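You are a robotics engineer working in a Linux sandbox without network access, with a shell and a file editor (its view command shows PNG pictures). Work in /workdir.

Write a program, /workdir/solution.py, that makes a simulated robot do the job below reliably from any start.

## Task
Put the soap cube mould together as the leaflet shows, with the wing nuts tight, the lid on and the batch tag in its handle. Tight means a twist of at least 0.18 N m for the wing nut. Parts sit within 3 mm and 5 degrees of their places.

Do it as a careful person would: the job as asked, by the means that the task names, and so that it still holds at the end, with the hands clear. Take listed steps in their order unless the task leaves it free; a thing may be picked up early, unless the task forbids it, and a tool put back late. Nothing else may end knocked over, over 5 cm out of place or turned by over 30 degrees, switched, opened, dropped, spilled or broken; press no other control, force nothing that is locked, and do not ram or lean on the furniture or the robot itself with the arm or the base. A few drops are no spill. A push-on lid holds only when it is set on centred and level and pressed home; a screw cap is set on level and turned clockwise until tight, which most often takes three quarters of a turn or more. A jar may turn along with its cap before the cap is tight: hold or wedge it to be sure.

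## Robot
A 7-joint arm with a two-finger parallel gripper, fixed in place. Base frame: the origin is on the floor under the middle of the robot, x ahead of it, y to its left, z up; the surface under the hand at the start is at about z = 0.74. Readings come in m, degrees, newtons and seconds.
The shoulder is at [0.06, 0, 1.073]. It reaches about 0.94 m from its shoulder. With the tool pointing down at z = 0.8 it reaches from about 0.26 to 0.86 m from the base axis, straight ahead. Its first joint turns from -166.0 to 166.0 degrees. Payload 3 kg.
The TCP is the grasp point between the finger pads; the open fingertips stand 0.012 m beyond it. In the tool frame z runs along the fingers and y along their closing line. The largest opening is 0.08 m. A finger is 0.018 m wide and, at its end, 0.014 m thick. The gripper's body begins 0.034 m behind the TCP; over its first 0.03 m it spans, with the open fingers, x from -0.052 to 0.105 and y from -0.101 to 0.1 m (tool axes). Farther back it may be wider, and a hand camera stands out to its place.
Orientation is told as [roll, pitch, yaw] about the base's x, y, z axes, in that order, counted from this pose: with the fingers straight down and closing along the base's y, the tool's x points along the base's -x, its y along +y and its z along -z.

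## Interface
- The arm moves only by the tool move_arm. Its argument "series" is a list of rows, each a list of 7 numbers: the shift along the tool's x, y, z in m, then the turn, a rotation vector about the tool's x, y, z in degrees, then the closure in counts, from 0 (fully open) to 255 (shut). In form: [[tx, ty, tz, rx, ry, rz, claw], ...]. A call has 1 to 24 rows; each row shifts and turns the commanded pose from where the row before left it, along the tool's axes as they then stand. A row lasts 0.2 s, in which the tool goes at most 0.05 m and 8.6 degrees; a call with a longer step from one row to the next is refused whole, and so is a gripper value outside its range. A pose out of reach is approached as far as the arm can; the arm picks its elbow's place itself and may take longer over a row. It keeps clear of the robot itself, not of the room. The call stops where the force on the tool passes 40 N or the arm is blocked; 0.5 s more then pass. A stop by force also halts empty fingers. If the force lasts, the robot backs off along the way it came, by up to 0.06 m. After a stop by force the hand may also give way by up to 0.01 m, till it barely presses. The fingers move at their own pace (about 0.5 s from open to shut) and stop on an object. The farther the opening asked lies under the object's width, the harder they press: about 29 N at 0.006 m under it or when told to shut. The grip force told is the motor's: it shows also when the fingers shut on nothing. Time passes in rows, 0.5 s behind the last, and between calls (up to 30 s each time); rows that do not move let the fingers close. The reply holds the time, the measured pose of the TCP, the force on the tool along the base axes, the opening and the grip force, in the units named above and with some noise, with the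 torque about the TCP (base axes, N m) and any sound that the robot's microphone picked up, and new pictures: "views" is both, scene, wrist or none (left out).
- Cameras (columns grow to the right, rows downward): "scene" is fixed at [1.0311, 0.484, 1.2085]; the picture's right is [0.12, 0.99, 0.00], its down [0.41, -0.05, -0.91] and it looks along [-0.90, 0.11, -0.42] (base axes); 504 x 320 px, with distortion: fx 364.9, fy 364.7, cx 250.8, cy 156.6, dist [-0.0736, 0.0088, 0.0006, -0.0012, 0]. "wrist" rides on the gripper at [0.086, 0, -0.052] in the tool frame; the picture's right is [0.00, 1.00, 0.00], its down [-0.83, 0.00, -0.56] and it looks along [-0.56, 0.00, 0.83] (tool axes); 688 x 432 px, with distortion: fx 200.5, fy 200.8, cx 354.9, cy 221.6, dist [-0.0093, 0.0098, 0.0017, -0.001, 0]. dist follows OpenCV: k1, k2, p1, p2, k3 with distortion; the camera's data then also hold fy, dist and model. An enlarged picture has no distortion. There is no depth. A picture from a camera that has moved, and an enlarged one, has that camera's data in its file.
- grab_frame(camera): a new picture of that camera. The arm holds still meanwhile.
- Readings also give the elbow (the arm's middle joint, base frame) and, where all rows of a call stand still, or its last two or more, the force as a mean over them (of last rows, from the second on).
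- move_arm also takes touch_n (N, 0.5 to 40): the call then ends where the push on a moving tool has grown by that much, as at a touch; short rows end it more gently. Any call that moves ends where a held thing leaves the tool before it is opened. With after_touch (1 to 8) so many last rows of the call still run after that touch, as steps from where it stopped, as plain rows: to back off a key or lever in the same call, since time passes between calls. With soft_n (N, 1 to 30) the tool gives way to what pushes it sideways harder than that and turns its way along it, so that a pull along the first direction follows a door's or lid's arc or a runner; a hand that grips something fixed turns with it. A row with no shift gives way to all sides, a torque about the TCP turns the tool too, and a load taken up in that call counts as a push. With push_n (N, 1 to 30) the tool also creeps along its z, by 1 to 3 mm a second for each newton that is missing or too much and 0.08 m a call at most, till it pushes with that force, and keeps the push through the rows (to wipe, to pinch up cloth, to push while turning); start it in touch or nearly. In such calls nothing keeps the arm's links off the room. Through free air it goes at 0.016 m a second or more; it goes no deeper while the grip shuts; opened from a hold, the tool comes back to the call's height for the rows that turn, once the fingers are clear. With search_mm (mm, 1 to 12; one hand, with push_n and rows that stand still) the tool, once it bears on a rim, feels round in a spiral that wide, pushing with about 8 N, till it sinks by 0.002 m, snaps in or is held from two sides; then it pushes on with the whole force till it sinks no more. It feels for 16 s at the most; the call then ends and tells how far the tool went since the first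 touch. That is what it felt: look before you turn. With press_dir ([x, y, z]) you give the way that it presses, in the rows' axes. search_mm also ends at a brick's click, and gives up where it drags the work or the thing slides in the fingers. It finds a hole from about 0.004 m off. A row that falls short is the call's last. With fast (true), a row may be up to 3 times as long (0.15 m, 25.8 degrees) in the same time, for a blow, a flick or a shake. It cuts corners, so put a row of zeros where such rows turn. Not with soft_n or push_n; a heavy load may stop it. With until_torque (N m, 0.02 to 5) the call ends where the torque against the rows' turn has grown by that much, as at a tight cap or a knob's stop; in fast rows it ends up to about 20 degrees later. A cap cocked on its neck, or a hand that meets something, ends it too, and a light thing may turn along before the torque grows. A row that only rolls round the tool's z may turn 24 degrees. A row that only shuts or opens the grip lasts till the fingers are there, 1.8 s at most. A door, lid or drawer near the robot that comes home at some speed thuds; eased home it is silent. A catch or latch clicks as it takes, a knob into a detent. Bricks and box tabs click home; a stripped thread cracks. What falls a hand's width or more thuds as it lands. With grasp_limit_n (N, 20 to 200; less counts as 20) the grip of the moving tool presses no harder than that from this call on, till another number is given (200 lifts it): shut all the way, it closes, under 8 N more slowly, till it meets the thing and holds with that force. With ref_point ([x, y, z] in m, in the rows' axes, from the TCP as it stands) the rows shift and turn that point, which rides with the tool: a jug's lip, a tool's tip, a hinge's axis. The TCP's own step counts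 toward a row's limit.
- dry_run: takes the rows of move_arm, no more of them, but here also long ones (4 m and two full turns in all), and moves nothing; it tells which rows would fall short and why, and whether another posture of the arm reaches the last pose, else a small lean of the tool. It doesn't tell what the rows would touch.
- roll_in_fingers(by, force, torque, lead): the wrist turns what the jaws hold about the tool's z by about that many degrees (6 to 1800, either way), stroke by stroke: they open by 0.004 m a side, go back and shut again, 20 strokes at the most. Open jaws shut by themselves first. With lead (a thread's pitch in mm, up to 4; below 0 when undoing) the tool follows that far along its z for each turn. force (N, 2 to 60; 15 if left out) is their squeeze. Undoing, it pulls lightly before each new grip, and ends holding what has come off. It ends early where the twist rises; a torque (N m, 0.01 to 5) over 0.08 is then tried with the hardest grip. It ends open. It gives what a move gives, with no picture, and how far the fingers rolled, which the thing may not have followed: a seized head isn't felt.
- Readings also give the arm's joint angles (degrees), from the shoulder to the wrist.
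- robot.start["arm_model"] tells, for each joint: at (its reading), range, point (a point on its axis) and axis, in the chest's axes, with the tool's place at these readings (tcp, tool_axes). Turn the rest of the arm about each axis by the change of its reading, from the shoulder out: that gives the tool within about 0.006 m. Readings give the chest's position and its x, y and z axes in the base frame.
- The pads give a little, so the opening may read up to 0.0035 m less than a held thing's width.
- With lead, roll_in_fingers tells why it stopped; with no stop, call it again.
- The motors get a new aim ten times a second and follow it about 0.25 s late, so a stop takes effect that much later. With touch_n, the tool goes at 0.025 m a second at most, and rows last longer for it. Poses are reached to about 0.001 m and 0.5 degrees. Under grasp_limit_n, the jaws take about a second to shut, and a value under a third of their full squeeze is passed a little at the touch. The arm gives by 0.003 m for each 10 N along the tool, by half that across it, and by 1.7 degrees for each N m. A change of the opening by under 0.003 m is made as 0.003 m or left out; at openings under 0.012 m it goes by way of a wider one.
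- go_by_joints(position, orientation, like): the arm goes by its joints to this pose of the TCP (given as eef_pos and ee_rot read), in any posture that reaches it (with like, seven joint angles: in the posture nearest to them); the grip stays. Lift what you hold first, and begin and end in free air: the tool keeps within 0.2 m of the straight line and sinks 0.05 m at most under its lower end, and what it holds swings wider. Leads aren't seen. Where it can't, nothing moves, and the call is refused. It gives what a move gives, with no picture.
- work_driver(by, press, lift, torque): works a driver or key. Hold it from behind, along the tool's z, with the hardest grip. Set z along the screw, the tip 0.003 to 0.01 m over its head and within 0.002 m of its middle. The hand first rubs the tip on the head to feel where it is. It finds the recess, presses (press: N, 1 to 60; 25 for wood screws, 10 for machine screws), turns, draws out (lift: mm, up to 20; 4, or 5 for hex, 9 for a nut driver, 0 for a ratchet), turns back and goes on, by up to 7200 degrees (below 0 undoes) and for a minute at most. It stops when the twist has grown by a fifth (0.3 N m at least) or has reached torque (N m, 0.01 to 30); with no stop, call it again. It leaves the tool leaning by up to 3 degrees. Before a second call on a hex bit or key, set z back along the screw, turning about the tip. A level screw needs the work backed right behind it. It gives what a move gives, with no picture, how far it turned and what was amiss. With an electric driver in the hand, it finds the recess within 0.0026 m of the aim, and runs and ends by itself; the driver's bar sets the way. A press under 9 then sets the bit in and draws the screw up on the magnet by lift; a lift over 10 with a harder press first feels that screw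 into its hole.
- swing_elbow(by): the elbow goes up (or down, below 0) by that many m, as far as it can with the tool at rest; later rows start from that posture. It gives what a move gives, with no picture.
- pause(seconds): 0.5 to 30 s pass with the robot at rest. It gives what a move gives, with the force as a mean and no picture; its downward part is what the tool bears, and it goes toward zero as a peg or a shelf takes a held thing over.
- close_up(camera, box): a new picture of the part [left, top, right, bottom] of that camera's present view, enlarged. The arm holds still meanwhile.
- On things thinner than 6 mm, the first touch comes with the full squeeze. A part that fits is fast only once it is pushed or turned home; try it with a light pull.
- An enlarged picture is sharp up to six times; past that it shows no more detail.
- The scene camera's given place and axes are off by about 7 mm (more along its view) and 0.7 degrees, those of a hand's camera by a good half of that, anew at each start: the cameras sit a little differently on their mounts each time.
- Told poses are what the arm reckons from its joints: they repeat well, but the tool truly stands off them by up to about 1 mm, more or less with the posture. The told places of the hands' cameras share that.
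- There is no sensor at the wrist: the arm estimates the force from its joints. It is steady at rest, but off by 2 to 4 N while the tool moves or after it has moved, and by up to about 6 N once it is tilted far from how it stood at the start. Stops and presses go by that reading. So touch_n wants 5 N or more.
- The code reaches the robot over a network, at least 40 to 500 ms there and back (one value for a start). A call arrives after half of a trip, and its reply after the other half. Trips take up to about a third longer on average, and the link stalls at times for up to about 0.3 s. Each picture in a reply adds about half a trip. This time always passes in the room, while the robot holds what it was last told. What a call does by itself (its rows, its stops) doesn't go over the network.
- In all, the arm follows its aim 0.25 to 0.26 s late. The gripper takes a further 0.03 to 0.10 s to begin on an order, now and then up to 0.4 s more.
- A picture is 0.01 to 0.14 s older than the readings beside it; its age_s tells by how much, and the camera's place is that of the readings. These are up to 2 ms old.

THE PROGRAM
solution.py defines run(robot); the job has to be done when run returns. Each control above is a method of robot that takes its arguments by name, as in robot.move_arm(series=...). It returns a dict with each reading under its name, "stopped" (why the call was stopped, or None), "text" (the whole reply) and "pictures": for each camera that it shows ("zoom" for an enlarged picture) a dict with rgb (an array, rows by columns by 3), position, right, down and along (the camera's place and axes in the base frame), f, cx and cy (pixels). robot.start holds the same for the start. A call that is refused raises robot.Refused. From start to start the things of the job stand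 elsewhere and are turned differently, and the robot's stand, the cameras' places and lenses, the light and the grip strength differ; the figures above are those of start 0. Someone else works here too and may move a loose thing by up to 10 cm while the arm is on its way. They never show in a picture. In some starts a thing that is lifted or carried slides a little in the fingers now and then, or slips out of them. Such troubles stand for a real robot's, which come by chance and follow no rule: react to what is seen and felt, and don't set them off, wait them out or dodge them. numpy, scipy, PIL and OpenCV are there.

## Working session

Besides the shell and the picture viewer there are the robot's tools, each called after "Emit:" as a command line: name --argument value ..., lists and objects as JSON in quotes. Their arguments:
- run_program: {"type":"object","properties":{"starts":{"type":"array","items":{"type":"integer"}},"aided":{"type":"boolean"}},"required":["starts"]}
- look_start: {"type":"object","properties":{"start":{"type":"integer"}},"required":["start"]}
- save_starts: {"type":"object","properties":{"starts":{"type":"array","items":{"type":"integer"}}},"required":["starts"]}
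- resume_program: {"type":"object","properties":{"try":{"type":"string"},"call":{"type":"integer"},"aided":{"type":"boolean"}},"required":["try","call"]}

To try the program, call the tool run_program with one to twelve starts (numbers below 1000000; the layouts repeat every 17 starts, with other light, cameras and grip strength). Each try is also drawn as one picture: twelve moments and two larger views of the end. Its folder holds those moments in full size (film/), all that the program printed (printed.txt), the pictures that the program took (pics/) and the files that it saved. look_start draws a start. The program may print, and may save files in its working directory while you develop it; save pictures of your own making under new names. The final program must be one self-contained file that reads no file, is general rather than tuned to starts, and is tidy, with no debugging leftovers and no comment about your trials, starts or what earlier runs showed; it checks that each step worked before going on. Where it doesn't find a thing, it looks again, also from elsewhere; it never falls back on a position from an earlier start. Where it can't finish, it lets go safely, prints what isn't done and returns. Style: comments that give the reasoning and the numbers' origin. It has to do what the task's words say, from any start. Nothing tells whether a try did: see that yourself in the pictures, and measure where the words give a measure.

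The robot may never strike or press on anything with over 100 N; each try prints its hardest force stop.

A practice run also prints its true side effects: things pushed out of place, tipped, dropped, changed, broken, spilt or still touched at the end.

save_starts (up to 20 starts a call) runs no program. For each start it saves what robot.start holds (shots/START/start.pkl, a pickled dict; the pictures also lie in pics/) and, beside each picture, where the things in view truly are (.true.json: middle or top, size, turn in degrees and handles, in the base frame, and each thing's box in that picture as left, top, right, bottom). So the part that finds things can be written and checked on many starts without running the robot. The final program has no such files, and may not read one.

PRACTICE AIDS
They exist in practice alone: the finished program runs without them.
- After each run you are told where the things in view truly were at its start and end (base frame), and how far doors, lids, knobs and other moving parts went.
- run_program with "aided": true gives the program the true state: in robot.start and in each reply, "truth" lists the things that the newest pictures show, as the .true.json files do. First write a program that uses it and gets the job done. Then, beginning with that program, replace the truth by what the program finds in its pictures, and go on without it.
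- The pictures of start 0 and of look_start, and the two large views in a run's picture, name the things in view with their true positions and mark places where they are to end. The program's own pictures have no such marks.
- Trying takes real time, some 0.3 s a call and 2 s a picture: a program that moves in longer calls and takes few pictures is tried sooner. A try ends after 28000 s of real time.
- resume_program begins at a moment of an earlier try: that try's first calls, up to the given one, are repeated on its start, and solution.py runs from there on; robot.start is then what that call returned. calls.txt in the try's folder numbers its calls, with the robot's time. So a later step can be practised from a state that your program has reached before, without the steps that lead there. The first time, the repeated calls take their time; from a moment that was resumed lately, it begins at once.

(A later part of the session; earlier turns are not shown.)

```bash
cd /workdir && cat src/a_head.py src/b_shapes.py
```

```text
"""Puts the soap cube mould together in the order of its leaflet.

The fits between the parts are about half a millimetre, finer than the cameras' told places and the
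arm's told pose. So every part is described by its edges (sizes measured on the kit), the hand camera
is calibrated on the mould's base, and before each insertion the held part and its seat are measured
in the same picture, where those errors cancel.

Lengths are in m and angles in degrees, except in the parts' drawings, which are in mm.
A pose is a 4 x 4 matrix in the robot's base frame.
"""
import contextlib
import functools
import itertools

import cv2
import numpy as np
from scipy import ndimage
from scipy.optimize import least_squares
from scipy.spatial import ConvexHull
from scipy.spatial.transform import Rotation

MM = 0.001
TABLE = 0.74  # the height of the table, as the task gives it


# ---------------------------------------------------------------------------------------- poses

def pose(position=(0, 0, 0), rotation=None):
    matrix = np.eye(4)
    matrix[:3, 3] = position
    if rotation is not None:
        matrix[:3, :3] = rotation
    return matrix


def shift(x=0.0, y=0.0, z=0.0):
    return pose((x, y, z))


def turn(axis, degrees):
    return pose(rotation=Rotation.from_euler(axis, degrees, degrees=True).as_matrix())


def inv(matrix):
    return np.linalg.inv(matrix)


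def from_step(step):
    """The pose of a step: three shifts and a rotation vector in degrees."""
    return pose(step[:3], Rotation.from_rotvec(step[3:], degrees=True).as_matrix())


def to_step(matrix):
    return np.r_[matrix[:3, 3], Rotation.from_matrix(matrix[:3, :3]).as_rotvec(degrees=True)]


def apply(matrix, points):
    return np.asarray(points) @ matrix[:3, :3].T + matrix[:3, 3]


def unit(vectors):
    return vectors / (np.linalg.norm(vectors, axis=-1, keepdims=True) + 1e-12)


def wrap(degrees, period=360):
    return (degrees + period / 2) % period - period / 2


def heading(vector):
    return np.degrees(np.arctan2(vector[1], vector[0]))


def yaw_of(matrix):
    return heading(matrix[:3, 0])


def tilt_of(matrix):
    return np.degrees(np.arccos(np.clip(matrix[2, 2], -1, 1)))


def standing(position, yaw):
    return pose(position) @ turn('z', yaw)


def raised(matrix, height):
    return shift(z=height) @ matrix


def distance(a, b):
    return np.linalg.norm(a[:3, 3] - b[:3, 3])


DOWN = turn('y', 180)  # the tool's axes at roll = pitch = yaw = 0


# ------------------------------------------------------------------------------ the parts' drawings

class Shape:
    """A thing as a camera sees it: pieces of edge, round rods, and convex solids that hide edges.

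    It is drawn in mm, with the origin in the middle of its foot, x along it and z up.
    """
    FACES = 12  # every solid is padded to this many faces, so that all are tested in one array

    def __init__(self, name, size, piece=7.0):
        self.name, self.size, self.piece = name, np.array(size) * MM, piece
        self.points, self.reaches = np.zeros((0, 3)), np.zeros((0, 3))
        self.solids, self.rods = np.zeros((0, self.FACES, 4)), []

    def line(self, a, b):
        a, b = np.array(a, float), np.array(b, float)
        count = max(1, round(np.linalg.norm(b - a) / self.piece))
        along = (np.arange(count)[:, None] + 0.5) / count
        self._add(a + along * (b - a), np.tile(0.3 * (b - a) / count, (count, 1)))

    def loop(self, corners):
        for a, b in zip(corners, [*corners[1:], corners[0]]):
            self.line(a, b)

    def rectangle(self, half_x, half_y, z, y=0.0):
        self.loop([(i * half_x, y + j * half_y, z) for i, j in ((1, 1), (-1, 1), (-1, -1), (1, -1))])

    def ring(self, centre, radius, count=12):
        angle = (np.arange(count) + 0.5) * 2 * np.pi / count
        spoke = radius * np.c_[np.cos(angle), np.sin(angle), 0 * angle]
        self._add(centre + spoke, 0.12 * np.cross((0, 0, 1), spoke))

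    def solid(self, corners):
        # 0.15 mm undersize, so that a solid doesn't hide its own visible edges.
        faces = np.unique(ConvexHull(np.array(corners, float)).equations.round(5), axis=0)
        faces[:, 3] = (faces[:, 3] + 0.15) * MM
        self.solids = np.concatenate([self.solids, [np.resize(faces, (self.FACES, 4))]])

    def block(self, xs, ys, zs):
        self.solid(list(itertools.product(xs, ys, zs)))

    def prism(self, xs, ys, zs):
        """A block with all its edges."""
        self.block(xs, ys, zs)
        for a, b in itertools.combinations(itertools.product(xs, ys, zs), 2):
            if np.count_nonzero(np.subtract(a, b)) == 1:
                self.line(a, b)

    def box(self, half_x, half_y, low, high):
        self.prism((-half_x, half_x), (-half_y, half_y), (low, high))

    def rod(self, x, y, heights, radii):
        """An upright cylinder or cone: where its outline lies depends on the camera."""
        angles = np.arange(10) * np.pi / 5
        self.solid([(x + r * np.cos(a), y + r * np.sin(a), z) for z, r in zip(heights, radii) for a in angles])
        count = max(2, round((heights[1] - heights[0]) / self.piece))
        for part in (np.arange(count) + 0.5) / count:
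            z, radius = (np.interp(part, (0, 1), ends) for ends in (heights, radii))
            self.rods.append(np.array([x, y, z, radius, 0.3 * (heights[1] - heights[0]) / count]) * MM)

    def _add(self, points, reaches):
        self.points = np.r_[self.points, points * MM]
        self.reaches = np.r_[self.reaches, reaches * MM]

    def edges(self, eye):
        """The middles and half lengths of all pieces of edge, for a camera at `eye` (shape's frame)."""
        if not self.rods:
            return self.points, self.reaches
        rods = np.array(self.rods)
        side = unit(np.cross((0, 0, 1), eye - rods[:, :3])) * rods[:, 3:4]
        up = rods[:, 4:] * (0, 0, 1)
        return np.r_[self.points, rods[:, :3] + side, rods[:, :3] - side], np.r_[self.reaches, up, up]

    def corners(self):
        x, y, z = self.size
        return np.array(list(itertools.product((-x / 2, x / 2), (-y / 2, y / 2), (0, z))))


CROSS_X = (-61.1, -20.4, 20.4, 61.1)  # where the short dividers stand: five cells along the mould
CROSS_Y = (-20.5, 20.5)               # where the long dividers stand: three cells across it
STUD_X, STUD_Y, STUD_TOP = 124.7, 70.0, 68.5
END_GROOVE_X = 106.2                  # the middle of the grooves that take the short walls
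WALL_HEIGHT, BAR_HEIGHT, BASE_HEIGHT, LINER = 50.0, 10.0, 20.0, 0.7
RIB_HEIGHT, LID_HEIGHT, SLOT_DEPTH = 6.0, 36.0, 16.0
HUB_HEIGHT, THROAT = 10.1, 4.0


def slot(x):
    """A divider's slot: 4 mm wide, with a 6.6 mm mouth. (mouth, side, side, mouth) along x."""
    return x - 3.3, x - 2, x + 2, x + 3.3


def teeth(half, cuts):
    """What is left between the cuts, each as (mouth, side, side, mouth) along x."""
    return np.r_[-half, -half, np.ravel(cuts), half, half].reshape(-1, 4)[:, [1, 0, 3, 2]]


def draw_wall(name, length, thickness, cuts, depth):
    """A wall with upright grooves in its -y face; they widen in their top 4 mm."""
    shape = Shape(name, (length, thickness, WALL_HEIGHT))
    half, back, top, throat = length / 2, thickness / 2, WALL_HEIGHT, WALL_HEIGHT - THROAT
    floor = depth - back
    shape.block((-half, half), (floor, back), (0, top))
    outline = [(half, back, top), (-half, back, top)]
    for mouth_0, side_0, side_1, mouth_1 in teeth(half, cuts):
        profile = ((side_0, 0), (side_0, throat), (mouth_0, top), (mouth_1, top), (side_1, throat), (side_1, 0))
        shape.solid([(x, y, z) for x, z in profile for y in (-back, floor + 1)])
        outline += [(mouth_0, floor, top), (mouth_0, -back, top), (mouth_1, -back, top), (mouth_1, floor, top)]
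        shape.line((side_0, -back, 0), (side_1, -back, 0))
        for side, mouth in ((side_0, mouth_0), (side_1, mouth_1)):
            shape.line((side, -back, 0), (side, -back, throat))
            shape.line((side, -back, throat), (mouth, -back, top))
            if side != mouth:
                shape.line((side, -back, throat), (side, floor, throat))
    shape.loop(outline)
    shape.line((-half, back, 0), (half, back, 0))
    for x in (-half, half):
        shape.line((x, back, 0), (x, back, top))
        shape.line((x, back, 0), (x, -back, 0))
    return shape


def draw_long_wall():
    wide = (98.3, 99.6, 112.75, 112.75)  # only its inner side has a lead-in
    shape = draw_wall('long wall', 276, 20, [[-x for x in wide[::-1]], *map(slot, CROSS_X), wide], 6.0)
    for x in (-STUD_X, STUD_X):
        shape.ring((x, 0, WALL_HEIGHT), 4.6)
    return shape


def draw_divider(name, length, crossings, slots_up):
    """A 3 mm plate, 44 mm high, slotted to half its height."""
    shape = Shape(name, (length, 3, 44))
    half = length / 2
    spine, rim = (0, 44) if slots_up else (44, 0)
    throat = rim + (-3 if slots_up else 3)
    shape.block((-half, half), (-1.5, 1.5), (spine, 22))
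    outline = [(half, spine), (-half, spine)]
    for mouth_0, side_0, side_1, mouth_1 in teeth(half, [slot(x) for x in crossings]):
        shape.block((mouth_0, mouth_1), (-1.5, 1.5), (spine, rim))
        outline += [(side_0, 22), (side_0, throat), (mouth_0, rim), (mouth_1, rim), (side_1, throat), (side_1, 22)]
    for y in (-1.5, 1.5):
        shape.loop([(x, y, z) for x, z in outline])
    for x, z in outline:
        if z == 44:
            shape.line((x, -1.5, z), (x, 1.5, z))
    return shape


def draw_plain(name, size, piece=7.0):
    shape = Shape(name, size, piece)
    shape.box(size[0] / 2, size[1] / 2, 0, size[2])
    return shape


def draw_bar():
    shape = draw_plain('clamp bar', (172, 35.8, BAR_HEIGHT))
    for x in (-STUD_Y, STUD_Y):
        shape.ring((x, 0, BAR_HEIGHT), 4.8)
    return shape


def draw_base():
    """Unlike the others it has its origin in its top face, on which the mould is built."""
    shape = Shape('base', (290, 180, STUD_TOP))
    shape.box(144.8, 89.8, -16.5, 0)
    shape.rectangle(100.15, 60.15, LINER)
    for x, y in itertools.product((-STUD_X, STUD_X), (-STUD_Y, STUD_Y)):
        shape.rod(x, y, (0, STUD_TOP - 1), (4, 4))
        shape.ring((x, y, STUD_TOP), 3, 8)
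    return shape


def draw_lid():
    """The pane is clear: it hides nothing, and the ribs under it show."""
    shape = Shape('lid', (209, 160, LID_HEIGHT))
    for z in (RIB_HEIGHT, RIB_HEIGHT + 4):
        shape.rectangle(104.5, 79.9, z)
    for y in (-53.4, 53.4):
        shape.rectangle(98.2, 4.9, RIB_HEIGHT, y)
    shape.box(46, 9.5, RIB_HEIGHT + 4, LID_HEIGHT)
    shape.rectangle(38, 2.65, LID_HEIGHT)
    return shape


def draw_nut():
    shape = Shape('wing nut', (33, 17, 19), piece=3.0)
    shape.rod(0, 0, (0, HUB_HEIGHT), (8.3, 7.5))
    for z, radius in ((0, 8.3), (HUB_HEIGHT, 7.5)):
        shape.ring((0, 0, z), radius, 16)
        shape.ring((0, 0, z), 4.25)
    wing = ((6.7, HUB_HEIGHT), (10.6, 19.0), (14.4, 19.0), (16.5, 14.4), (13.8, 6.2), (8.0, 3.2))
    for side in (-1, 1):
        shape.solid([(side * x, y, z) for x, z in wing for y in (-1.7, 1.7)])
        for (x0, z0), (x1, z1) in zip(wing, wing[1:]):
            shape.line((side * x1, -1.7, z1), (side * x1, 1.7, z1))
            for y in (-1.7, 1.7):
                shape.line((side * x0, y, z0), (side * x1, y, z1))
    return shape


def draw_wrist():
    """All the room that the wrist may take, in the tool's frame: it is 120 mm thick and stands 88 mm off to any side."""
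    shape = Shape('wrist', (0, 0, 0))
    shape.rod(0, 0, (-210, -147), (160, 112))
    shape.ring((0, 0, -147), 112, 24)
    return shape


WRIST = draw_wrist()
BASE = draw_base()
LONG_WALL = draw_long_wall()
SHORT_WALL = draw_wall('short wall', 129.7, 11.7, [slot(y) for y in CROSS_Y], 4.5)
LONG_DIVIDER = draw_divider('long divider', 207, CROSS_X, slots_up=True)
SHORT_DIVIDER = draw_divider('short divider', 130, CROSS_Y, slots_up=False)
BAR = draw_bar()
LID = draw_lid()
TAG = draw_plain('batch tag', (74, 2.2, 50), piece=5.0)
NUT = draw_nut()


@functools.lru_cache
def draw_hand(opening):
    """The fingers, the body and the camera on its stalk, in the tool's frame; the opening is in mm."""
    shape = Shape('hand', (0, 0, 0))
    inner = opening / 2
    for side in (-1, 1):
        shape.prism((-9.3, 9.3), (side * inner, side * (inner + 14.5)), (-7, 12.3))
        shape.solid([(x, side * (inner + y), z)
                     for x in (-11, 11) for y, z in ((8, -6), (15, -6), (27, -27), (27, -34), (10, -34))])
    shape.prism((-21, 21), (-101, 101), (-42, -34))
    shape.prism((-32, 32), (-101, 101), (-110, -42))
    shape.prism((-52, -32), (-25, 25), (-110, -45))
    shape.prism((32, 105), (-45, 45), (-90, -38))
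    return shape


class Part:
    """A shape at a place. Of a part in the mould, `seat` is the place where it belongs."""

    def __init__(self, shape, place, seat=None):
        self.shape, self.place, self.seat = shape, place, seat

    def corners(self):
        return apply(self.place, self.shape.corners())

    def stands_over(self, point, margin):
        return np.all(np.abs(apply(inv(self.place), point)[:2]) < self.shape.size[:2] / 2 + margin)

    def solids(self):
        """The solids as faces (a, b, c, d); inside is where all of a solid's faces give less than zero."""
        return self.shape.solids @ inv(self.place)

    def gap_to(self, others):
        """About the least distance to the other parts."""
        def least(part, solids):
            points = apply(part.place, part.shape.points)
            depths = (points @ solids[..., :3].reshape(-1, 3).T).reshape(len(points), -1, Shape.FACES) + solids[..., 3]
            return depths.max(axis=2).min()

        return min((min(least(self, other.solids()), least(other, self.solids())) for other in others), default=1.0)
```

```bash
cd /workdir && cat src/c_vision.py src/d_arm.py
```

```text
# --------------------------------------------------------------------------- pictures and edge fits

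def told_camera(picture):
    axes = np.array([picture['right'], picture['down'], picture['along']]).T
    return pose(picture['position'], Rotation.from_matrix(axes).as_matrix())


class View:
    """A picture with its camera's pose, the tool's pose at the time, and the hand's bulk in it."""

    def __init__(self, picture, camera, tool=None, opening=0.0):
        self.rgb = np.asarray(picture['rgb'], np.float32)
        self.focal = np.array([picture['f'], picture.get('fy', picture['f'])])
        self.centre = np.array([picture['cx'], picture['cy']])
        self.dist = picture.get('dist')
        self.extent = np.array(self.rgb.shape[1::-1])
        self.camera, self.tool = camera, tool
        self.hand = np.zeros((0, Shape.FACES, 4))
        if tool is not None:
            # 1 mm oversize, so that no edge of the hand is taken for a part's.
            solids = Part(draw_hand(round(opening / MM)), tool).solids() - (0, 0, 0, MM)
            self.hand = solids[(solids @ camera[:, 3]).max(axis=1) > 0]

    @property
    def eye(self):
        return self.camera[:3, 3]

    def project(self, points):
        local = (np.asarray(points) - self.eye) @ self.camera[:3, :3]
        # What lies behind the camera is thrown far out of the picture.
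        xy = np.where(local[..., 2:] > 0.005, local[..., :2] / np.maximum(local[..., 2:], 0.005), 9.0)
        if self.dist is not None:
            k1, k2, p1, p2 = self.dist[:4]
            x, y = xy[..., 0], xy[..., 1]
            r = np.minimum(x * x + y * y, 2.0 * np.sum((self.extent / 2 / self.focal) ** 2))
            gain = 1 + k1 * r + k2 * r * r
            xy = np.stack([x * gain + 2 * p1 * x * y + p2 * (r + 2 * x * x),
                           y * gain + 2 * p2 * x * y + p1 * (r + 2 * y * y)], -1)
        return xy * self.focal + self.centre

    def inside(self, pixels, margin=2):
        return np.all((pixels > margin) & (pixels < self.extent - 1 - margin), axis=-1)

    def sample(self, pixels):
        """Colours at a two-dimensional array of pixels."""
        return cv2.remap(self.rgb, pixels.astype(np.float32), None, cv2.INTER_LINEAR, borderMode=cv2.BORDER_REPLICATE)

    def hidden(self, points, solids):
        """Which points have one of the solids between them and the camera."""
        if not len(solids):
            return np.zeros(len(points), bool)
        start = (solids[..., :3] @ self.eye + solids[..., 3]).astype(np.float32)
        rate = ((points - self.eye) @ solids[..., :3].reshape(-1, 3).T).astype(np.float32).reshape(-1, *start.shape)
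        crossing = -start / np.where(np.abs(rate) < 1e-9, np.float32(1e-9), rate)
        enter = np.where(rate <= -1e-9, crossing, 0).max(axis=2)
        leave = np.where(rate > -1e-9, crossing, 1).min(axis=2)
        return (np.maximum(enter, 0) < np.minimum(leave, 1)).any(axis=1)


class Edges:
    """The visible edge pieces of some parts in one view, and the colour steps found across each."""
    STEP = 0.5      # px between the samples of a profile
    FAINT = 0.012   # colour change per px, as a part of the brightness, that is just told from grain

    def __init__(self, view, parts, others, reach):
        self.view = view
        points, reaches, owners = [], [], []
        for index, part in enumerate(parts):
            middles, halves = part.shape.edges(apply(inv(part.place), view.eye))
            points.append(apply(part.place, middles))
            reaches.append(halves @ part.place[:3, :3].T)
            owners.append(np.full(len(middles), index))
        points, reaches, owners = (np.concatenate(each) for each in (points, reaches, owners))
        pixels = view.project(points)
        along = view.project(points + reaches) - pixels
        keep = view.inside(pixels, 4) & (np.linalg.norm(along, axis=1) > 0.25)
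        solids = np.concatenate([view.hand, *(part.solids() for part in [*parts, *others])])
        keep[keep] = ~view.hidden(points[keep], solids)
        self.points, self.pixels, self.owners, along = points[keep], pixels[keep], owners[keep], along[keep]
        self.normals = unit(along[:, ::-1] * (1, -1))
        self.pixel_size = np.linalg.norm(self.points - view.eye, axis=1) / view.focal[0]
        if keep.any():
            self._find_steps(along, min(60, 3 + reach / self.pixel_size.min()))

    def _find_steps(self, along, span):
        count = int(span / self.STEP) + 4
        self.offsets = np.arange(-count, count + 1) * self.STEP
        across = self.pixels[:, None] + self.offsets[:, None] * self.normals[:, None]
        profile = np.mean([self.view.sample(across + part * along[:, None]) for part in np.linspace(-1, 1, 5)], axis=0)
        slope = np.linalg.norm(ndimage.gaussian_filter1d(profile, 1.4, axis=1, order=1), axis=2) / self.STEP
        contrast = slope / (np.linalg.norm(profile, axis=2) + 40)
        before, after = np.roll(slope, 1, axis=1), np.roll(slope, -1, axis=1)
        peak = (slope > before) & (slope >= after) & (contrast > 0.5 * self.FAINT) & self.view.inside(across)
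        peak[:, [0, -1]] = False
        # A parabola through three samples places each step to about a twentieth of a pixel.
        self.steps = self.offsets + 0.5 * self.STEP * (before - after) / np.minimum(before - 2 * slope + after, -1e-6)
        self.strength = np.where(peak, contrast ** 2 / (contrast ** 2 + (2 * self.FAINT) ** 2), 0)

    def jacobian(self, pivot):
        """How many px each piece moves across itself for a step (m, degrees) made in the pivot's frame."""
        local = apply(inv(pivot), self.points)
        moves = [np.tile(axis, (len(local), 1)) for axis in np.eye(3)]
        moves += [np.cross(axis, local) * np.pi / 180 for axis in np.eye(3)]
        tiny = 1e-5
        return np.stack([np.sum((self.view.project(self.points + tiny * move @ pivot[:3, :3].T) - self.pixels)
                                * self.normals, axis=1) / tiny for move in moves], axis=1)

    def votes(self, steps, jacobian, blur):
        """For each step, the sum of the strengths found where it would move the pieces."""
        moving = np.any(jacobian, axis=1)
        width = np.maximum(0.7, blur / self.pixel_size[moving, None]) / self.STEP
        strength, table = self.strength[moving], self.strength[moving]
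        for k in range(1, min(int(2.5 * width.max(initial=0)) + 1, len(self.offsets))):
            weight = np.exp(-0.5 * (k / width) ** 2)
            table[:, k:] = np.maximum(table[:, k:], weight * strength[:, :-k])
            table[:, :-k] = np.maximum(table[:, :-k], weight * strength[:, k:])
        moved = steps @ jacobian[moving].T.astype(np.float32)
        index = np.clip(np.rint((moved - self.offsets[0]) / self.STEP).astype(np.int32), 0, len(self.offsets) - 1)
        return table[np.arange(len(table)), index].sum(axis=-1)

    def match(self, moved, width):
        """The best step near each expected move: its distance from there (px) and its weight."""
        gaps = self.steps - moved[:, None]
        weights = self.strength * np.exp(-0.5 * np.minimum(gaps / np.reshape(width, (-1, 1)), 20) ** 2)
        rows, best = np.arange(len(moved)), weights.argmax(axis=1)
        return np.where(weights[rows, best] > 0, gaps[rows, best], 0), weights[rows, best]


class Freedom:
    """A way in which some parts may be off together, in all views or in just one.

    `spread` is how far (m, degrees, along and about the pivot's axes) they may be expected to be off;
    a zero holds that direction. `search` is how far to try every pose first, which keeps a row of like
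    edges from catching the fit.
    """

    def __init__(self, parts, spread, search=None, pivot=None, view=None):
        self.parts, self.view, self.search = parts, view, search
        self.pivot = parts[0].place if pivot is None else pivot
        self.spread = np.maximum(spread, 1e-7)
        self.step = np.zeros(6)

    @property
    def motion(self):
        return self.pivot @ from_step(self.step) @ inv(self.pivot)

    def moves(self, part, view):
        return part in self.parts and self.view in (None, view)


class Fit:
    """Moves parts by their freedoms until their edges lie on the colour steps in the views.

    The freedoms are searched in their order; `others` only hide edges.
    """

    def __init__(self, views, freedoms, others=()):
        self.views, self.freedoms, self.others = views, freedoms, others
        self.parts = list(dict.fromkeys(part for freedom in freedoms for part in freedom.parts))
        self.owners, self.weights = np.zeros(0, int), np.zeros(0)
        for freedom in freedoms:
            if freedom.search is not None:
                self._search(freedom)
        for slack in (0.8 * MM, 0.25 * MM):
            self._settle(slack)

    def place_of(self, part, view=None):
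        place = part.place
        for freedom in reversed(self.freedoms):
            if freedom.moves(part, view):
                place = freedom.motion @ place
        return place

    def found(self, parts):
        """How many visible edge pieces of these parts were found, and how many there are."""
        mine = np.isin(self.owners, [self.parts.index(part) for part in parts])
        return self.weights[mine].sum(), mine.sum()

    def support_of(self, parts):
        """The share of their visible edges that was found, 0 to 1; a handful of edges proves nothing."""
        found, count = self.found(parts)
        return found / max(count, 20)

    @property
    def place(self):
        return self.place_of(self.parts[0])

    @property
    def support(self):
        return self.support_of(self.parts)

    def _edges(self, reach, freedoms):
        """For each view: the edges, and how they move with these freedoms."""
        for view in self.views:
            edges = Edges(view, [Part(part.shape, self.place_of(part, view)) for part in self.parts], self.others, reach)
            if len(edges.points):
                moved = (np.array([freedom.moves(part, view) for part in self.parts]) for freedom in freedoms)
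                yield edges, np.hstack([edges.jacobian(freedom.motion @ freedom.pivot) * mask[edges.owners, None]
                                        for freedom, mask in zip(freedoms, moved)])

    def _search(self, freedom):
        arm = max(np.linalg.norm(part.shape.size[:2]) / 2 for part in freedom.parts) * np.pi / 180
        lengths = np.array(freedom.search) * (1, 1, 1, arm, arm, arm)
        # A grid of some 4000 poses, evenly spaced in what they move the edges by.
        pitch = max(0.3 * MM, (np.prod(2 * lengths[lengths > 0]) / 4000) ** (1 / np.count_nonzero(lengths)))
        axes = [np.linspace(-far, far, 2 * int(np.ceil(length / pitch)) + 1) for far, length in zip(freedom.search, lengths)]
        grid = np.stack(np.meshgrid(*axes), -1).reshape(-1, 6).astype(np.float32)
        votes = -0.5 * np.sum((grid / freedom.spread) ** 2, axis=1)
        for edges, jacobian in self._edges(np.linalg.norm(lengths), [freedom]):
            votes += edges.votes(grid, jacobian, 0.6 * pitch)
        freedom.step = grid[np.argmax(votes)].astype(float)

    def _settle(self, slack):
        found = list(self._edges(3 * slack, self.freedoms))
        if not found:
            return
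        steps = np.concatenate([freedom.step for freedom in self.freedoms])
        prior = np.diag(np.concatenate([freedom.spread for freedom in self.freedoms]) ** -2.0)
        change = np.zeros_like(steps)
        for narrowing in (1.5, 1.0, 1.0, 0.8, 0.7, 0.7):
            normal, pull = prior.copy(), -prior @ (steps + change)
            for edges, jacobian in found:
                gaps, weights = edges.match(jacobian @ change, narrowing * np.hypot(0.8, slack / edges.pixel_size))
                # A step is placed to 0.4 px and drawn to 0.1 mm; neighbours share their errors, hence the 4.
                weights = weights / (4 * (0.4 ** 2 + (0.1 * MM / edges.pixel_size) ** 2))
                normal += (jacobian.T * weights) @ jacobian
                pull += (jacobian.T * weights) @ gaps
            change += np.linalg.solve(normal, pull)
        for freedom, step, doubt in zip(self.freedoms, change.reshape(-1, 6), np.diag(np.linalg.inv(normal)).reshape(-1, 6)):
            freedom.step, freedom.doubt = to_step(from_step(freedom.step) @ from_step(step)), np.sqrt(doubt)
        self.owners = np.concatenate([edges.owners for edges, _ in found])
        self.weights = np.concatenate([edges.match(jacobian @ change, np.hypot(1.0, 0.4 * MM / edges.pixel_size))[1]
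                                       for edges, jacobian in found])


def fit_part(part, views, spread, search=None, others=()):
    return Fit(views, [Freedom([part], spread, search)], others)


def calibrate(views, base, mount):
    """The hand camera's true pose on the tool and the base's pose, from views of the base."""
    sightings = []
    for view in views:
        fit = fit_part(Part(BASE, base), [view], (0.01, 0.01, 0.01, 1, 1, 2), (0.01, 0.01, 0.008, 0, 0, 1.5))
        fit = fit_part(Part(BASE, fit.place), [view], (0.005, 0.005, 0.005, 1, 1, 1), (0.002, 0.002, 0, 0.6, 0.6, 0))
        if fit.support > 0.5:
            sightings.append((view.tool, inv(view.camera) @ fit.place))
    if len(sightings) < 4:
        raise Trouble('the base was not seen well enough')

    def misfits(steps):
        # The arm stands about 0.5 mm and 0.1 degree off its told pose; the camera 4 mm and 0.4 degree off its own.
        place, camera = base @ from_step(steps[:6]), mount @ from_step(steps[6:])
        offsets = [to_step(inv(tool) @ place @ inv(seen) @ inv(camera)) for tool, seen in sightings]
        return np.r_[np.ravel(offsets / np.repeat((0.5 * MM, 0.1), 3)), steps[6:] / np.repeat((4 * MM, 0.4), 3)]

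    result = least_squares(misfits, np.zeros(12), x_scale=np.tile(np.repeat((MM, 0.1), 3), 2), loss='soft_l1')
    dbg('  mount', mmdeg(result.x[6:]), 'base', (base @ from_step(result.x[:6]))[:3, 3] * 1e3, 'tilt', tilt_of(base @ from_step(result.x[:6])), 'rms', np.std(result.fun), np.abs(result.fun).max())
    return base @ from_step(result.x[:6]), mount @ from_step(result.x[6:])


# ---------------------------------------------------------------------------------------- the arm

class Trouble(Exception):
    """A step that didn't work."""


def tool_pose(position, yaw):
    """The tool pointing straight down; its hand camera then looks along `yaw`."""
    return standing(position, yaw) @ DOWN


def tool_yaw(tool):
    return yaw_of(tool @ DOWN)


class Arm:
    """Motion in the base frame, and the cameras' pictures as views."""
    ROW_SHIFT, ROW_TURN = 0.045, 8.0  # a little under what a row may do
    WIDEST = 0.08
    # From the arm's model: shoulder to wrist at full stretch, wrist to the last axis, and along that to the TCP.
    STRETCH, WRIST_OFFSET, HAND_LENGTH = 0.7194, 0.088, 0.207
    # A held wall hangs 50 mm under the TCP and a move by joints may sink 50 mm; the studs are 97 mm high.
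    TRAVEL_HEIGHT = TABLE + 0.21

    def __init__(self, robot):
        self.robot, self.claw, self.load = robot, 0, None
        self._read(robot.start)
        self.aim = self.tool  # the commanded pose, from which the rows count
        self.model = {name: np.array(entry) for name, entry in robot.start['arm_model'].items()
                      if name in ('at', 'range', 'point', 'axis', 'tcp', 'tool_axes')}
        self.chest = pose(robot.start['chest position'], np.array(robot.start['chest axes']).T)
        self.shoulder = apply(self.chest, self.model['point'][0])
        self.wrist_range = self.model['range'][6]
        self.lenses = robot.start['pictures']
        self.told_mount = inv(self.tool) @ told_camera(self.lenses['wrist'])
        # The hand camera in the tool's frame and the scene camera in the base frame; both are calibrated later.
        self.mount, self.room_camera = self.told_mount, told_camera(self.lenses['scene'])

    def _read(self, reply):
        self.tool = pose(reply['eef_pos'], Rotation.from_euler('xyz', reply['ee_rot'], degrees=True).as_matrix()) @ DOWN
        self.force, self.torque = np.array(reply['wrist_force']), np.array(reply['wrist_torque'])
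        self.opening, self.joints = reply['gripper_width'], np.array(reply['joint angles'])
        self.reply = reply
        stopped = reply['stopped'] or ('a row fell short' if 'out of reach' in reply['text'] else None)
        if stopped:
            dbg('   stopped:', stopped[:70], self.force, self.torque, self.opening * 1e3)
            self.aim = self.tool
        return stopped

    def call(self, control, **arguments):
        try:
            return getattr(self.robot, control)(**arguments)
        except self.robot.Refused as refusal:
            raise Trouble(f'{control} was refused: {refusal}') from None

    # What the arm can reach

    def spare_reach(self, tool):
        """How far the arm is from its full stretch; below zero the pose is out of reach."""
        to_last_joint = tool[:3, 3] - self.HAND_LENGTH * tool[:3, 2] - self.shoulder
        along = to_last_joint @ tool[:3, 2]
        across = np.sqrt(to_last_joint @ to_last_joint - along ** 2)
        return self.STRETCH - np.hypot(along, across - self.WRIST_OFFSET)

    def bearing(self, point):
        return heading(point - self.shoulder)

    def wrist_angle(self, tool):
        """The last joint's angle with the elbow straight up, within the turn that centres on its range."""
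        middle = np.mean(self.wrist_range)
        return middle + wrap(self.bearing(tool[:3, 3]) - tool_yaw(tool) - middle)

    def wrist_room(self, tool):
        """Degrees that the last joint has left to its nearer stop."""
        angle = self.wrist_angle(tool)
        return min(angle - self.wrist_range[0], self.wrist_range[1] - angle)

    def tool_at(self, joints):
        model, chain = self.model, self.chest
        turns = Rotation.from_rotvec(unit(model['axis']) * (joints - model['at'])[:, None], degrees=True).as_matrix()
        for point, rotation in zip(model['point'], turns):
            chain = chain @ pose(point - rotation @ point, rotation)
        return chain @ pose(model['tcp'], model['tool_axes'].T)

    def posture(self, tool):
        """Joint angles with the elbow up that suit a pose; None if there are none.

        A tool that leans far can need the forearm turned over, and all joints then keep 15 degrees off their stops.
        """
        usual = np.array([self.bearing(tool[:3, 3]), 25, 0, 105, 0, 50, self.wrist_angle(tool)])
        if tilt_of(tool @ DOWN) < 28:
            return usual if self.wrist_room(tool) > 6 else None
        low, high = (self.model['range'] + (15, -15)).T
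        low[2], high[2] = -50, 50  # the third joint lays the elbow over

        def misfits(joints):
            return np.r_[to_step(inv(tool) @ self.tool_at(joints)) / np.repeat((MM, 0.2), 3), joints[2] / 100]

        for twist in (0, 130, -130):
            start = usual + (0, 0, 0, 0, twist, 0, -twist)
            start[6] = low[6] + (start[6] - low[6]) % 360
            result = least_squares(misfits, np.clip(start, low + 1, high - 1), bounds=(low, high), max_nfev=30)
            if np.abs(result.fun[:6]).max() < 1:
                return result.x
        return None

    def reaches(self, tool):
        """Poses are still met to 0.5 mm at 1.5 mm from full stretch."""
        return self.spare_reach(tool) > 1.5 * MM and self.posture(tool) is not None

    def within_reach(self, tool):
        """The pose, drawn in towards the shoulder as far as that is needed."""
        inward = turn('z', self.bearing(tool[:3, 3]))[:3, 0] * -MM
        while self.spare_reach(tool) < 2 * MM:
            tool = shift(*inward) @ tool
        return tool

    def overhead(self, tool):
        return self.within_reach(raised(tool, max(0.0, self.TRAVEL_HEIGHT - tool[2, 3])))

    # Motion

    def fly(self, target, like):
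        """A move through free air, by the joints."""
        orientation = Rotation.from_matrix((target @ DOWN)[:3, :3]).as_euler('xyz', degrees=True)
        stopped = self._read(self.call('go_by_joints', position=target[:3, 3].tolist(),
                                       orientation=orientation.tolist(), like=[float(angle) for angle in like]))
        self.aim = self.tool
        return stopped

    def rows(self, steps, **options):
        """Runs steps that count in the tool's own frame. Returns why the arm stopped, if it did."""
        for first in range(0, len(steps), 24):
            batch = steps[first:first + 24]
            reply = self.call('move_arm', series=[[*map(float, step), self.claw] for step in batch], **options)
            for step in batch:
                self.aim = self.aim @ from_step(step)
            stopped = self._read(reply)
            if stopped:
                return stopped
        # The arm leaves out very small steps, so over many calls it strays from the reckoned aim.
        if self.load is None and not np.any(steps[-1]) and distance(self.aim, self.tool) > 0.8 * MM:
            self.aim = self.tool
        return None

    def follow(self, path, rest=0, **options):
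        """One row for each pose. Rows of rest at the end let the arm settle from 0.7 mm to 0.3 mm."""
        steps = [to_step(inv(a) @ b) for a, b in zip([self.aim, *path], path)]
        return self.rows(steps + [np.zeros(6)] * rest, **options)

    def move(self, *targets, speed=0.15, **options):
        """Straight moves from one target to the next."""
        path = [self.aim]
        for target in targets:
            start, whole = path[-1], to_step(inv(path[-1]) @ target)
            count = int(max(1, np.ceil(np.linalg.norm(whole[:3]) / min(self.ROW_SHIFT, 0.2 * speed)),
                            np.ceil(np.linalg.norm(whole[3:]) / self.ROW_TURN)))
            path += [start @ from_step(whole * (k + 1) / count) for k in range(count)]
        return self.follow(path[1:], **options)

    def roll(self, degrees, pace=23.5, rest=0, **options):
        """Turns about the tool's own axis, clockwise from above, by `pace` degrees a row at the most."""
        count = int(np.ceil(abs(degrees) / pace))
        return self.rows([np.r_[np.zeros(5), degrees / count]] * count + [np.zeros(6)] * rest, **options)

    def rise(self):
        if self.aim[2, 3] < self.TRAVEL_HEIGHT - 0.005:
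            return self.move(self.overhead(self.aim))
        return None

    def travel(self, target, then=None):
        """Up, across and down to a pose in free air, in a posture that suits the pose that is to follow."""
        like = self.posture(target if then is None else then)
        if like is None:
            raise Trouble('the wrist has no room for a pose')
        stopped = self.rise() or self.fly(self.overhead(target), like) or self.move(target, rest=1)
        if stopped:
            raise Trouble(f'the arm was stopped on its way: {stopped}')

    def jaws(self, opening, **options):
        self.claw = int(np.clip(round(255 * (1 - opening / self.WIDEST)), 0, 255))
        self.rows([np.zeros(6)], **options)

    def grip(self, opening):
        """Shuts the jaws, and keeps in mind where the load came from and how wide they were."""
        self.jaws(0)
        self.load = self.aim, opening

    def release(self):
        _, opening = self.load
        self.load = None
        self.jaws(opening)

    def holds(self, width):
        """The pads give, so the opening may read 3.5 mm under the width."""
        return max(width - 3.5 * MM, 0.5 * MM) < self.opening < width + 2 * MM

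    # Pictures

    def _picture(self, name, camera, points):
        """A picture, enlarged as far as it still shows these points (six times at the most)."""
        whole = View(self.lenses[name], camera)
        pixels = np.clip(whole.project(points), 0, whole.extent)
        low, high = pixels.min(axis=0), pixels.max(axis=0)
        half = whole.extent / 2 * np.clip(np.max((high - low + 12) / whole.extent), 1 / 6, 1)
        middle = np.clip((low + high) / 2, half, whole.extent - half)
        return self.call('close_up', camera=name, box=np.r_[middle - half, middle + half].tolist())['pictures']['zoom']

    def look(self, points):
        picture = self._picture('wrist', self.tool @ self.mount, points)
        tool = told_camera(picture) @ inv(self.told_mount)
        return View(picture, tool @ self.mount, tool, self.opening)

    def look_from_room(self, points):
        return View(self._picture('scene', self.room_camera, points), self.room_camera, self.tool, self.opening)

    def viewpoint(self, point, yaw, away, lean=0.0, slant=20.0):
        """The tool's pose from which the hand camera sees a point `slant` degrees ahead of straight down."""
        tool = turn('z', yaw) @ turn('y', lean) @ DOWN
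        sight = (turn('z', yaw) @ turn('y', -slant))[:3, :3] @ (0, 0, -away)
        return self.within_reach(shift(*(point - sight - tool[:3, :3] @ self.mount[:3, 3])) @ tool)
```

```bash
cd /workdir && cat src/e_find.py src/f_plan.py
```

```text
# ------------------------------------------------------------------------------ finding the things

# The colours of faces that point up, against the white of the base's liner, as the logarithms of
# red / green, blue / green and green. Light and shade change the first two by about 0.04 only.
TONES = {BASE: (0.42, -0.29, -0.73), LONG_WALL: (0.1, -0.19, -0.06), SHORT_WALL: (0.1, -0.19, -0.06),
         LONG_DIVIDER: (0, 0, 0), SHORT_DIVIDER: (-0.36, 0.34, -0.5), BAR: (0.19, -0.08, -1.0),
         LID: (0.44, -0.27, -0.9), TAG: (0.1, -0.6, -0.04)}
# The height of each part's top face, and a line along it that has the part's colour: (half length, y), all in mm.
TOP_FACES = {BASE: (0, 100, 75), LONG_WALL: (50, 110, 0), SHORT_WALL: (50, 60, 0), LONG_DIVIDER: (44, 100, 0),
             SHORT_DIVIDER: (44, 60, 0), BAR: (10, 55, 0), LID: (LID_HEIGHT, 42, 6), TAG: (50, 34, 0)}


class LevelMap:
    """Views laid onto one level plane. What lies in that plane falls on the same spot in all of them."""
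    PITCH = 2 * MM

    def __init__(self, views, frame, half_size):
        self.frame = frame
        x, y = np.meshgrid(*(np.arange(-half, half, self.PITCH) for half in half_size))
        self.points = apply(frame, np.stack([x, y, 0 * x], axis=-1))
        self.colours, weights, edges = [], [], []
        for view in views:
            pixels = view.project(self.points)
            colours = view.sample(pixels)
            # The sixth power leaves each spot to the two or three views that are nearest to it.
            weights.append(view.inside(pixels) / np.sum((self.points - view.eye) ** 2, axis=-1) ** 3)
            # An edge is kept as its doubled direction, which is the same for dark to light and light to dark.
            down, across = np.gradient(colours, axis=(0, 1))
            doubled = np.sum((across + 1j * down) ** 2, axis=-1) / (np.linalg.norm(colours, axis=-1) + 40) ** 2
            edges.append(doubled / (np.abs(doubled) + 0.04 ** 2))
            self.colours.append(colours)
        self.weights = np.array(weights) / (np.sum(weights, axis=0) + 1e-9)
        self.edges = np.sum(self.weights * edges, axis=0)

    def likeness(self, tone, white, tolerance=0.1):
        """How like this colour each spot is, 0 to 1."""
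        red, green, blue = np.moveaxis(np.log((np.array(self.colours) + 2) / white), -1, 0)
        misfit = ((red - green - tone[0]) ** 2 + (blue - green - tone[1]) ** 2) / tolerance ** 2 + ((green - tone[2]) / 0.5) ** 2
        return np.sum(self.weights * np.exp(-0.5 * misfit), axis=0).astype(np.float32)

    def mean_over(self, chart, points, values):
        """For each spot: the mean of the chart at these points around it, each times its value."""
        cells = np.rint(points[:, 1::-1] / self.PITCH).astype(int)
        half = np.abs(cells).max(axis=0)
        kernel = np.zeros(2 * half + 1, np.float32)
        np.add.at(kernel, tuple((cells + half).T), values / len(cells))
        return cv2.filter2D(chart, -1, kernel, borderType=cv2.BORDER_CONSTANT)

    def guesses(self, shape, white, tolerance=0.1):
        """Places for a part whose top face lies in this plane, the likeliest first."""
        level, half_length, y = np.array(TOP_FACES[shape]) * MM
        on_top = (np.abs(shape.points[:, 2] - level) < MM) & (shape.reaches[:, 2] == 0)
        outline, along = shape.points[on_top], shape.reaches[on_top]
        # An edge's colour step lies across it, hence the minus.
        facing = -np.cos(2 * np.arctan2(along[:, 1], along[:, 0]))
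        inside = np.array(list(itertools.product(np.linspace(-half_length, half_length, 15), (-y, y), [0])))
        likeness = self.likeness(TONES[shape], white, tolerance)
        # The ends of the face move by 3 mm from one yaw to the next.
        yaws = np.linspace(0, 180, 2 * int(np.pi / 2 * np.abs(outline[:, 0]).max() / (3 * MM)), endpoint=False)
        best, best_yaw = np.zeros(likeness.shape), np.zeros(likeness.shape)
        for yaw in yaws:
            edges = np.real(self.edges * np.exp(-2j * np.radians(yaw))).astype(np.float32)
            score = (self.mean_over(edges, apply(turn('z', yaw), outline), facing)
                     * self.mean_over(likeness, apply(turn('z', yaw), inside), 1.0))
            best_yaw[score > best] = yaw
            best = np.maximum(best, score)
        while best.max() > 0.04:
            spot = np.unravel_index(np.argmax(best), best.shape)
            place = standing(self.points[spot] - (0, 0, level), yaw_of(self.frame) + best_yaw[spot])
            yield place
            best[np.all(np.abs(apply(inv(place), self.points)[..., :2]) < (half_length / 2, 0.012), axis=-1)] = 0


def nearest_views(views, place, count):
    showing = [view for view in views if view.inside(view.project(place[:3, 3]))]
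    return sorted(showing, key=lambda view: np.linalg.norm(view.eye - place[:3, 3]))[:count]


def fit_standing(part, views, others):
    """Fits a part that stands on the table. A wall's grooves tell which way round it is; a plate leans in its rack."""
    spread = (0.003, 0.003, 0.7 * MM, 3 if part.shape in RACKED else 0.2, 0.3, 1.5)
    ways = BOTH_WAYS if part.shape in (LONG_WALL, SHORT_WALL) else BOTH_WAYS[:1]
    fits = (fit_part(Part(part.shape, part.place @ way), views, spread, (0.006, 0.004, 0, 0, 0, 2), others) for way in ways)
    return max(fits, key=lambda fit: fit.support)


def find_parts(shape, views, floor, half_size, white, known):
    """The parts of a shape that stand on this floor (a pose) and in no known part, the clearest first."""
    chart, known = LevelMap(views, raised(floor, TOP_FACES[shape][0] * MM), half_size), list(known)
    for place in itertools.islice(chart.guesses(shape, white), 10):
        if Part(shape, place).gap_to(known) > -MM:
            fit = fit_standing(Part(shape, place), nearest_views(views, place, 2), known)
            if fit.support > 0.6:
                known.append(Part(shape, fit.place))
                yield known[-1]


STEEL, MAT, TABLE_TOP = (0, 0, -0.5), (-0.24, -0.04, -0.8), (0.18, -0.28, -0.4)
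NUT_MIDDLE = shift(z=9 * MM)
NUT_HULL = NUT.points[ConvexHull(NUT.points).vertices]


class Ground:
    """What a round of views shows of the table: its outline, bare spots of the mat, and where nuts may be."""

    def __init__(self, views, floor, half_size, white, known):
        chart = LevelMap(views, floor, half_size)
        mat, table = (chart.likeness(tone, white, 0.07) for tone in (MAT, TABLE_TOP))
        ground = np.maximum(mat, table)
        patches, _ = ndimage.label(ndimage.uniform_filter(ground, 5) > 0.4)
        largest = patches == 1 + np.argmax(np.bincount(patches.ravel())[1:])
        self.outline = ConvexHull(chart.points[largest][:, :2]).equations
        # A spot is bare if 50 mm square round it are mat.
        bare = ndimage.minimum_filter(ndimage.uniform_filter(mat, 3), round(0.05 / chart.PITCH)) > 0.3
        self.bare = chart.points[::8, ::8][bare[::8, ::8]]
        # A nut is a small grey patch with mat or table all round it.
        ring = np.array([turn('z', angle)[:3, 0] * 0.026 for angle in range(0, 360, 10)])
        score = ndimage.gaussian_filter(chart.likeness(STEEL, white, 0.07), 5 * MM / chart.PITCH)
        score *= chart.mean_over(ground, ring, 1.0) ** 2
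        self.spots = []
        while score.max() > 0.06:
            spot = chart.points[np.unravel_index(np.argmax(score), score.shape)]
            covered = any(view.hidden(spot[None], np.concatenate([view.hand, *map(Part.solids, known)]))
                          for view in nearest_views(views, pose(spot), 1))
            if not covered and not any(part.stands_over(spot, 0.004) for part in known):
                self.spots.append(spot)
            score[np.linalg.norm(chart.points - spot, axis=-1) < 0.018] = 0

    def under(self, points, margin):
        """Which of the points have the table under them."""
        return np.max(points[:, :2] @ self.outline[:, :2].T + self.outline[:, 2], axis=1) < margin


def nut_turns(pitch):
    """All the ways that a nut may lie, about `pitch` degrees apart."""
    for tilt in np.linspace(0, 180, round(180 / pitch) + 1):
        for side in np.linspace(0, 360, max(1, round(360 / pitch * np.sin(np.radians(tilt)))), endpoint=False):
            for spin in np.arange(0, 180, pitch):
                yield turn('z', side) @ turn('y', tilt) @ turn('z', spin)


def fit_nut(views, spot, levels, others):
    """A nut near this spot, however it lies, with its lowest point at one of these levels.

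    Every way of lying gets votes from the edges in the views; the best few are then fitted.
    """
    slides = np.array(list(itertools.product(*[np.linspace(-0.012, 0.012, 15)] * 2, np.array(levels) - levels[0])))
    charts = []
    for view in views:
        per_mm = view.focal[0] * MM / np.linalg.norm(spot - view.eye)
        down, across = np.gradient(cv2.GaussianBlur(view.rgb, None, 0.3 * per_mm), axis=(0, 1))
        doubled = np.sum((across + 1j * down) ** 2, axis=-1) * (per_mm / (np.linalg.norm(view.rgb, axis=-1) + 40)) ** 2
        edges = ndimage.gaussian_filter(doubled / (np.abs(doubled) + 0.08 ** 2), 0.5 * per_mm).astype(np.complex64)
        charts.append((view, edges, np.rint(view.project(spot + slides) - view.project(spot)).astype(int)))
    ranked = []
    for way in nut_turns(13):
        place = shift(*(spot - apply(way, NUT_MIDDLE[:3, 3]))) @ way
        place = raised(place, levels[0] - apply(place, NUT_HULL)[:, 2].min())
        votes = np.zeros(len(slides))
        for view, edges, offsets in charts:
            middles, halves = NUT.edges(apply(inv(place), view.eye))
            pixels = view.project(apply(place, middles))
            along = (view.project(apply(place, middles + halves)) - pixels) @ (1, 1j)
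            seen = ~view.hidden(apply(place, middles), Part(NUT, place).solids())
            column, row = np.clip(np.rint(pixels[seen]).astype(int) + offsets[:, None], 0, view.extent - 1).T
            # A piece that finds no edge counts against the way, or the one with the most pieces would win.
            votes += np.real(-np.conj(along[seen] ** 2) / np.abs(along[seen] ** 2 + 1e-9) @ edges[row, column]) - 0.2 * seen.sum()
        ranked.append((votes.max(), shift(*slides[np.argmax(votes)]) @ place))
    ranked.sort(key=lambda entry: -entry[0])
    fits = [refit_nut(place, views, others) for _, place in ranked[:12]]
    return max(fits, key=lambda fit: fit.found(fit.parts)[0] - 0.35 * fit.found(fit.parts)[1])


def refit_nut(place, views, others):
    for _ in range(2):
        fit = Fit(views, [Freedom([Part(NUT, place)], (0.002, 0.002, 0.002, 8, 8, 8), pivot=place @ NUT_MIDDLE)], others)
        place = fit.place
    return fit


# ------------------------------------------------------------------------------- seats and grasps

BOTH_WAYS = (np.eye(4), turn('z', 180))


class Seat:
    """Where a part belongs on the base (mm, degrees), the kind of part that guides it there, and the
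    height at which it meets that guide. A part without grooves may go in either way round."""

    def __init__(self, shape, position, yaw, guide, entry, either_way=False):
        self.shape, self.guide, self.entry = shape, guide, (entry - position[2]) * MM
        self.place = standing(np.array(position) * MM, yaw)
        self.ways = BOTH_WAYS if either_way else BOTH_WAYS[:1]


LID_LEVEL = WALL_HEIGHT - RIB_HEIGHT
# The leaflet's steps. Of a pair the far one goes first. The short walls aim 0.3 mm inward, at the lead-in.
WALLS_AND_DIVIDERS = [
    *(Seat(LONG_WALL, (0, side * STUD_Y, 0), 90 - 90 * side, BASE, STUD_TOP) for side in (1, -1)),
    *(Seat(SHORT_WALL, (side * (END_GROOVE_X - 0.3), 0, 0), -90 * side, LONG_WALL, WALL_HEIGHT) for side in (1, -1)),
    *(Seat(LONG_DIVIDER, (0, y, LINER), 0, SHORT_WALL, WALL_HEIGHT, True) for y in CROSS_Y[::-1]),
    *(Seat(SHORT_DIVIDER, (x, 0, LINER), 90, LONG_WALL, WALL_HEIGHT, True) for x in CROSS_X)]
BARS = [Seat(BAR, (side * STUD_X, 0, WALL_HEIGHT), 90, BASE, STUD_TOP, True) for side in (1, -1)]
NUTS = [Seat(NUT, (i * STUD_X, j * STUD_Y, WALL_HEIGHT + BAR_HEIGHT), 0, BASE, STUD_TOP)
        for i, j in ((1, 1), (-1, -1), (-1, 1), (1, -1))]
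LID_AND_TAG = [Seat(LID, (0, 0, LID_LEVEL), 0, BASE, WALL_HEIGHT + BAR_HEIGHT, True),
               Seat(TAG, (0, 0, LID_LEVEL + LID_HEIGHT - SLOT_DEPTH), 0, LID, LID_LEVEL + LID_HEIGHT, True)]

# How each part is held (mm): the width between the pads, the TCP's height over the part's foot, and how
# far off the middle the grasp may be. The pads lie 12 to 17 mm deep; on a bar they stay over the short wall.
HOLDS = {LONG_WALL: (20, 45, 30), SHORT_WALL: (11.7, 46, 45), LONG_DIVIDER: (3, 42, 88), SHORT_DIVIDER: (3, 42, 40),
         BAR: (35.8, 13.7, 20), LID: (19, 30, 30), TAG: (2.2, 48, 20)}
RACKED, RACK_LEAN = (LONG_DIVIDER, SHORT_DIVIDER, TAG), 7


class Grasp:
    """The tool on a part: `along` it from its middle, the camera at one end or the other, pitched about
    the closing line. For more reach it may come rolled over; the part then lines up with the pads."""

    def __init__(self, shape, along, end, pitch, roll):
        self.along, self.pitch, self.roll = along, pitch, roll
        self.width, height, _ = np.array(HOLDS[shape]) * MM
        self.opening = self.width + 11 * MM
        self.shape, self.end, self.height = shape, end, height

    @property
    def tool(self):
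        """The tool in the frame of the part that it holds."""
        return shift(self.along, 0, self.height) @ turn('y', self.pitch) @ turn('z', self.end) @ DOWN

    def at(self, place):
        """The tool's pose for taking the part. A plate leans with it, about the middle of its rack's slot."""
        lean = np.clip(self.roll, -RACK_LEAN, RACK_LEAN) if self.shape in RACKED else 0
        leaning = place @ shift(z=4 * MM) @ turn('x', lean) @ shift(z=self.height - 4 * MM)
        return leaning @ turn('x', self.roll - lean) @ shift(z=-self.height) @ self.tool

    def awkwardness(self):
        return (self.along / 0.04) ** 2 + (self.pitch / 9) ** 2 + (self.roll / 3) ** 2


@functools.lru_cache
def grasps_for(shape):
    """All grasps, the plainest first."""
    rolls = range(-16, 17, 2) if shape is not BAR else (0,)
    grid = itertools.product(np.linspace(-1, 1, 11) * HOLDS[shape][2] * MM, (0, 180), range(-24, 25, 4), rolls)
    return sorted((Grasp(shape, *choice) for choice in grid), key=Grasp.awkwardness)


def hand_gap(tool, opening, parts):
    near = [part for part in parts if distance(part.place, tool) < 0.3]
    return Part(draw_hand(round(opening / MM)), tool).gap_to(near)


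def grasps_on(arm, part, around):
    """The grasps on a part that the arm reaches with the hand clear of the parts around."""
    for grasp in grasps_for(part.shape):
        tool = grasp.at(part.place)
        if arm.reaches(tool) and hand_gap(tool, grasp.opening, around) > 1.5 * MM:
            yield grasp


def plan(arm, part, target, ways, entry, around):
    """The plainest grasp that also serves at the target, with the way round that the part goes there."""
    # Of two ways round, the one with the smaller swing keeps the part's ends off the surroundings.
    ways = sorted(ways, key=lambda way: abs(wrap(yaw_of(target @ way) - yaw_of(part.place))))
    for grasp in grasps_on(arm, part, around):
        for way in ways:
            tool = target @ way @ grasp.tool
            if arm.reaches(tool) and arm.reaches(raised(tool, entry + 5 * MM)) and hand_gap(tool, grasp.opening, around) > MM:
                return grasp, way
    raise Trouble(f'no grasp on the {part.shape.name} is within reach')
```

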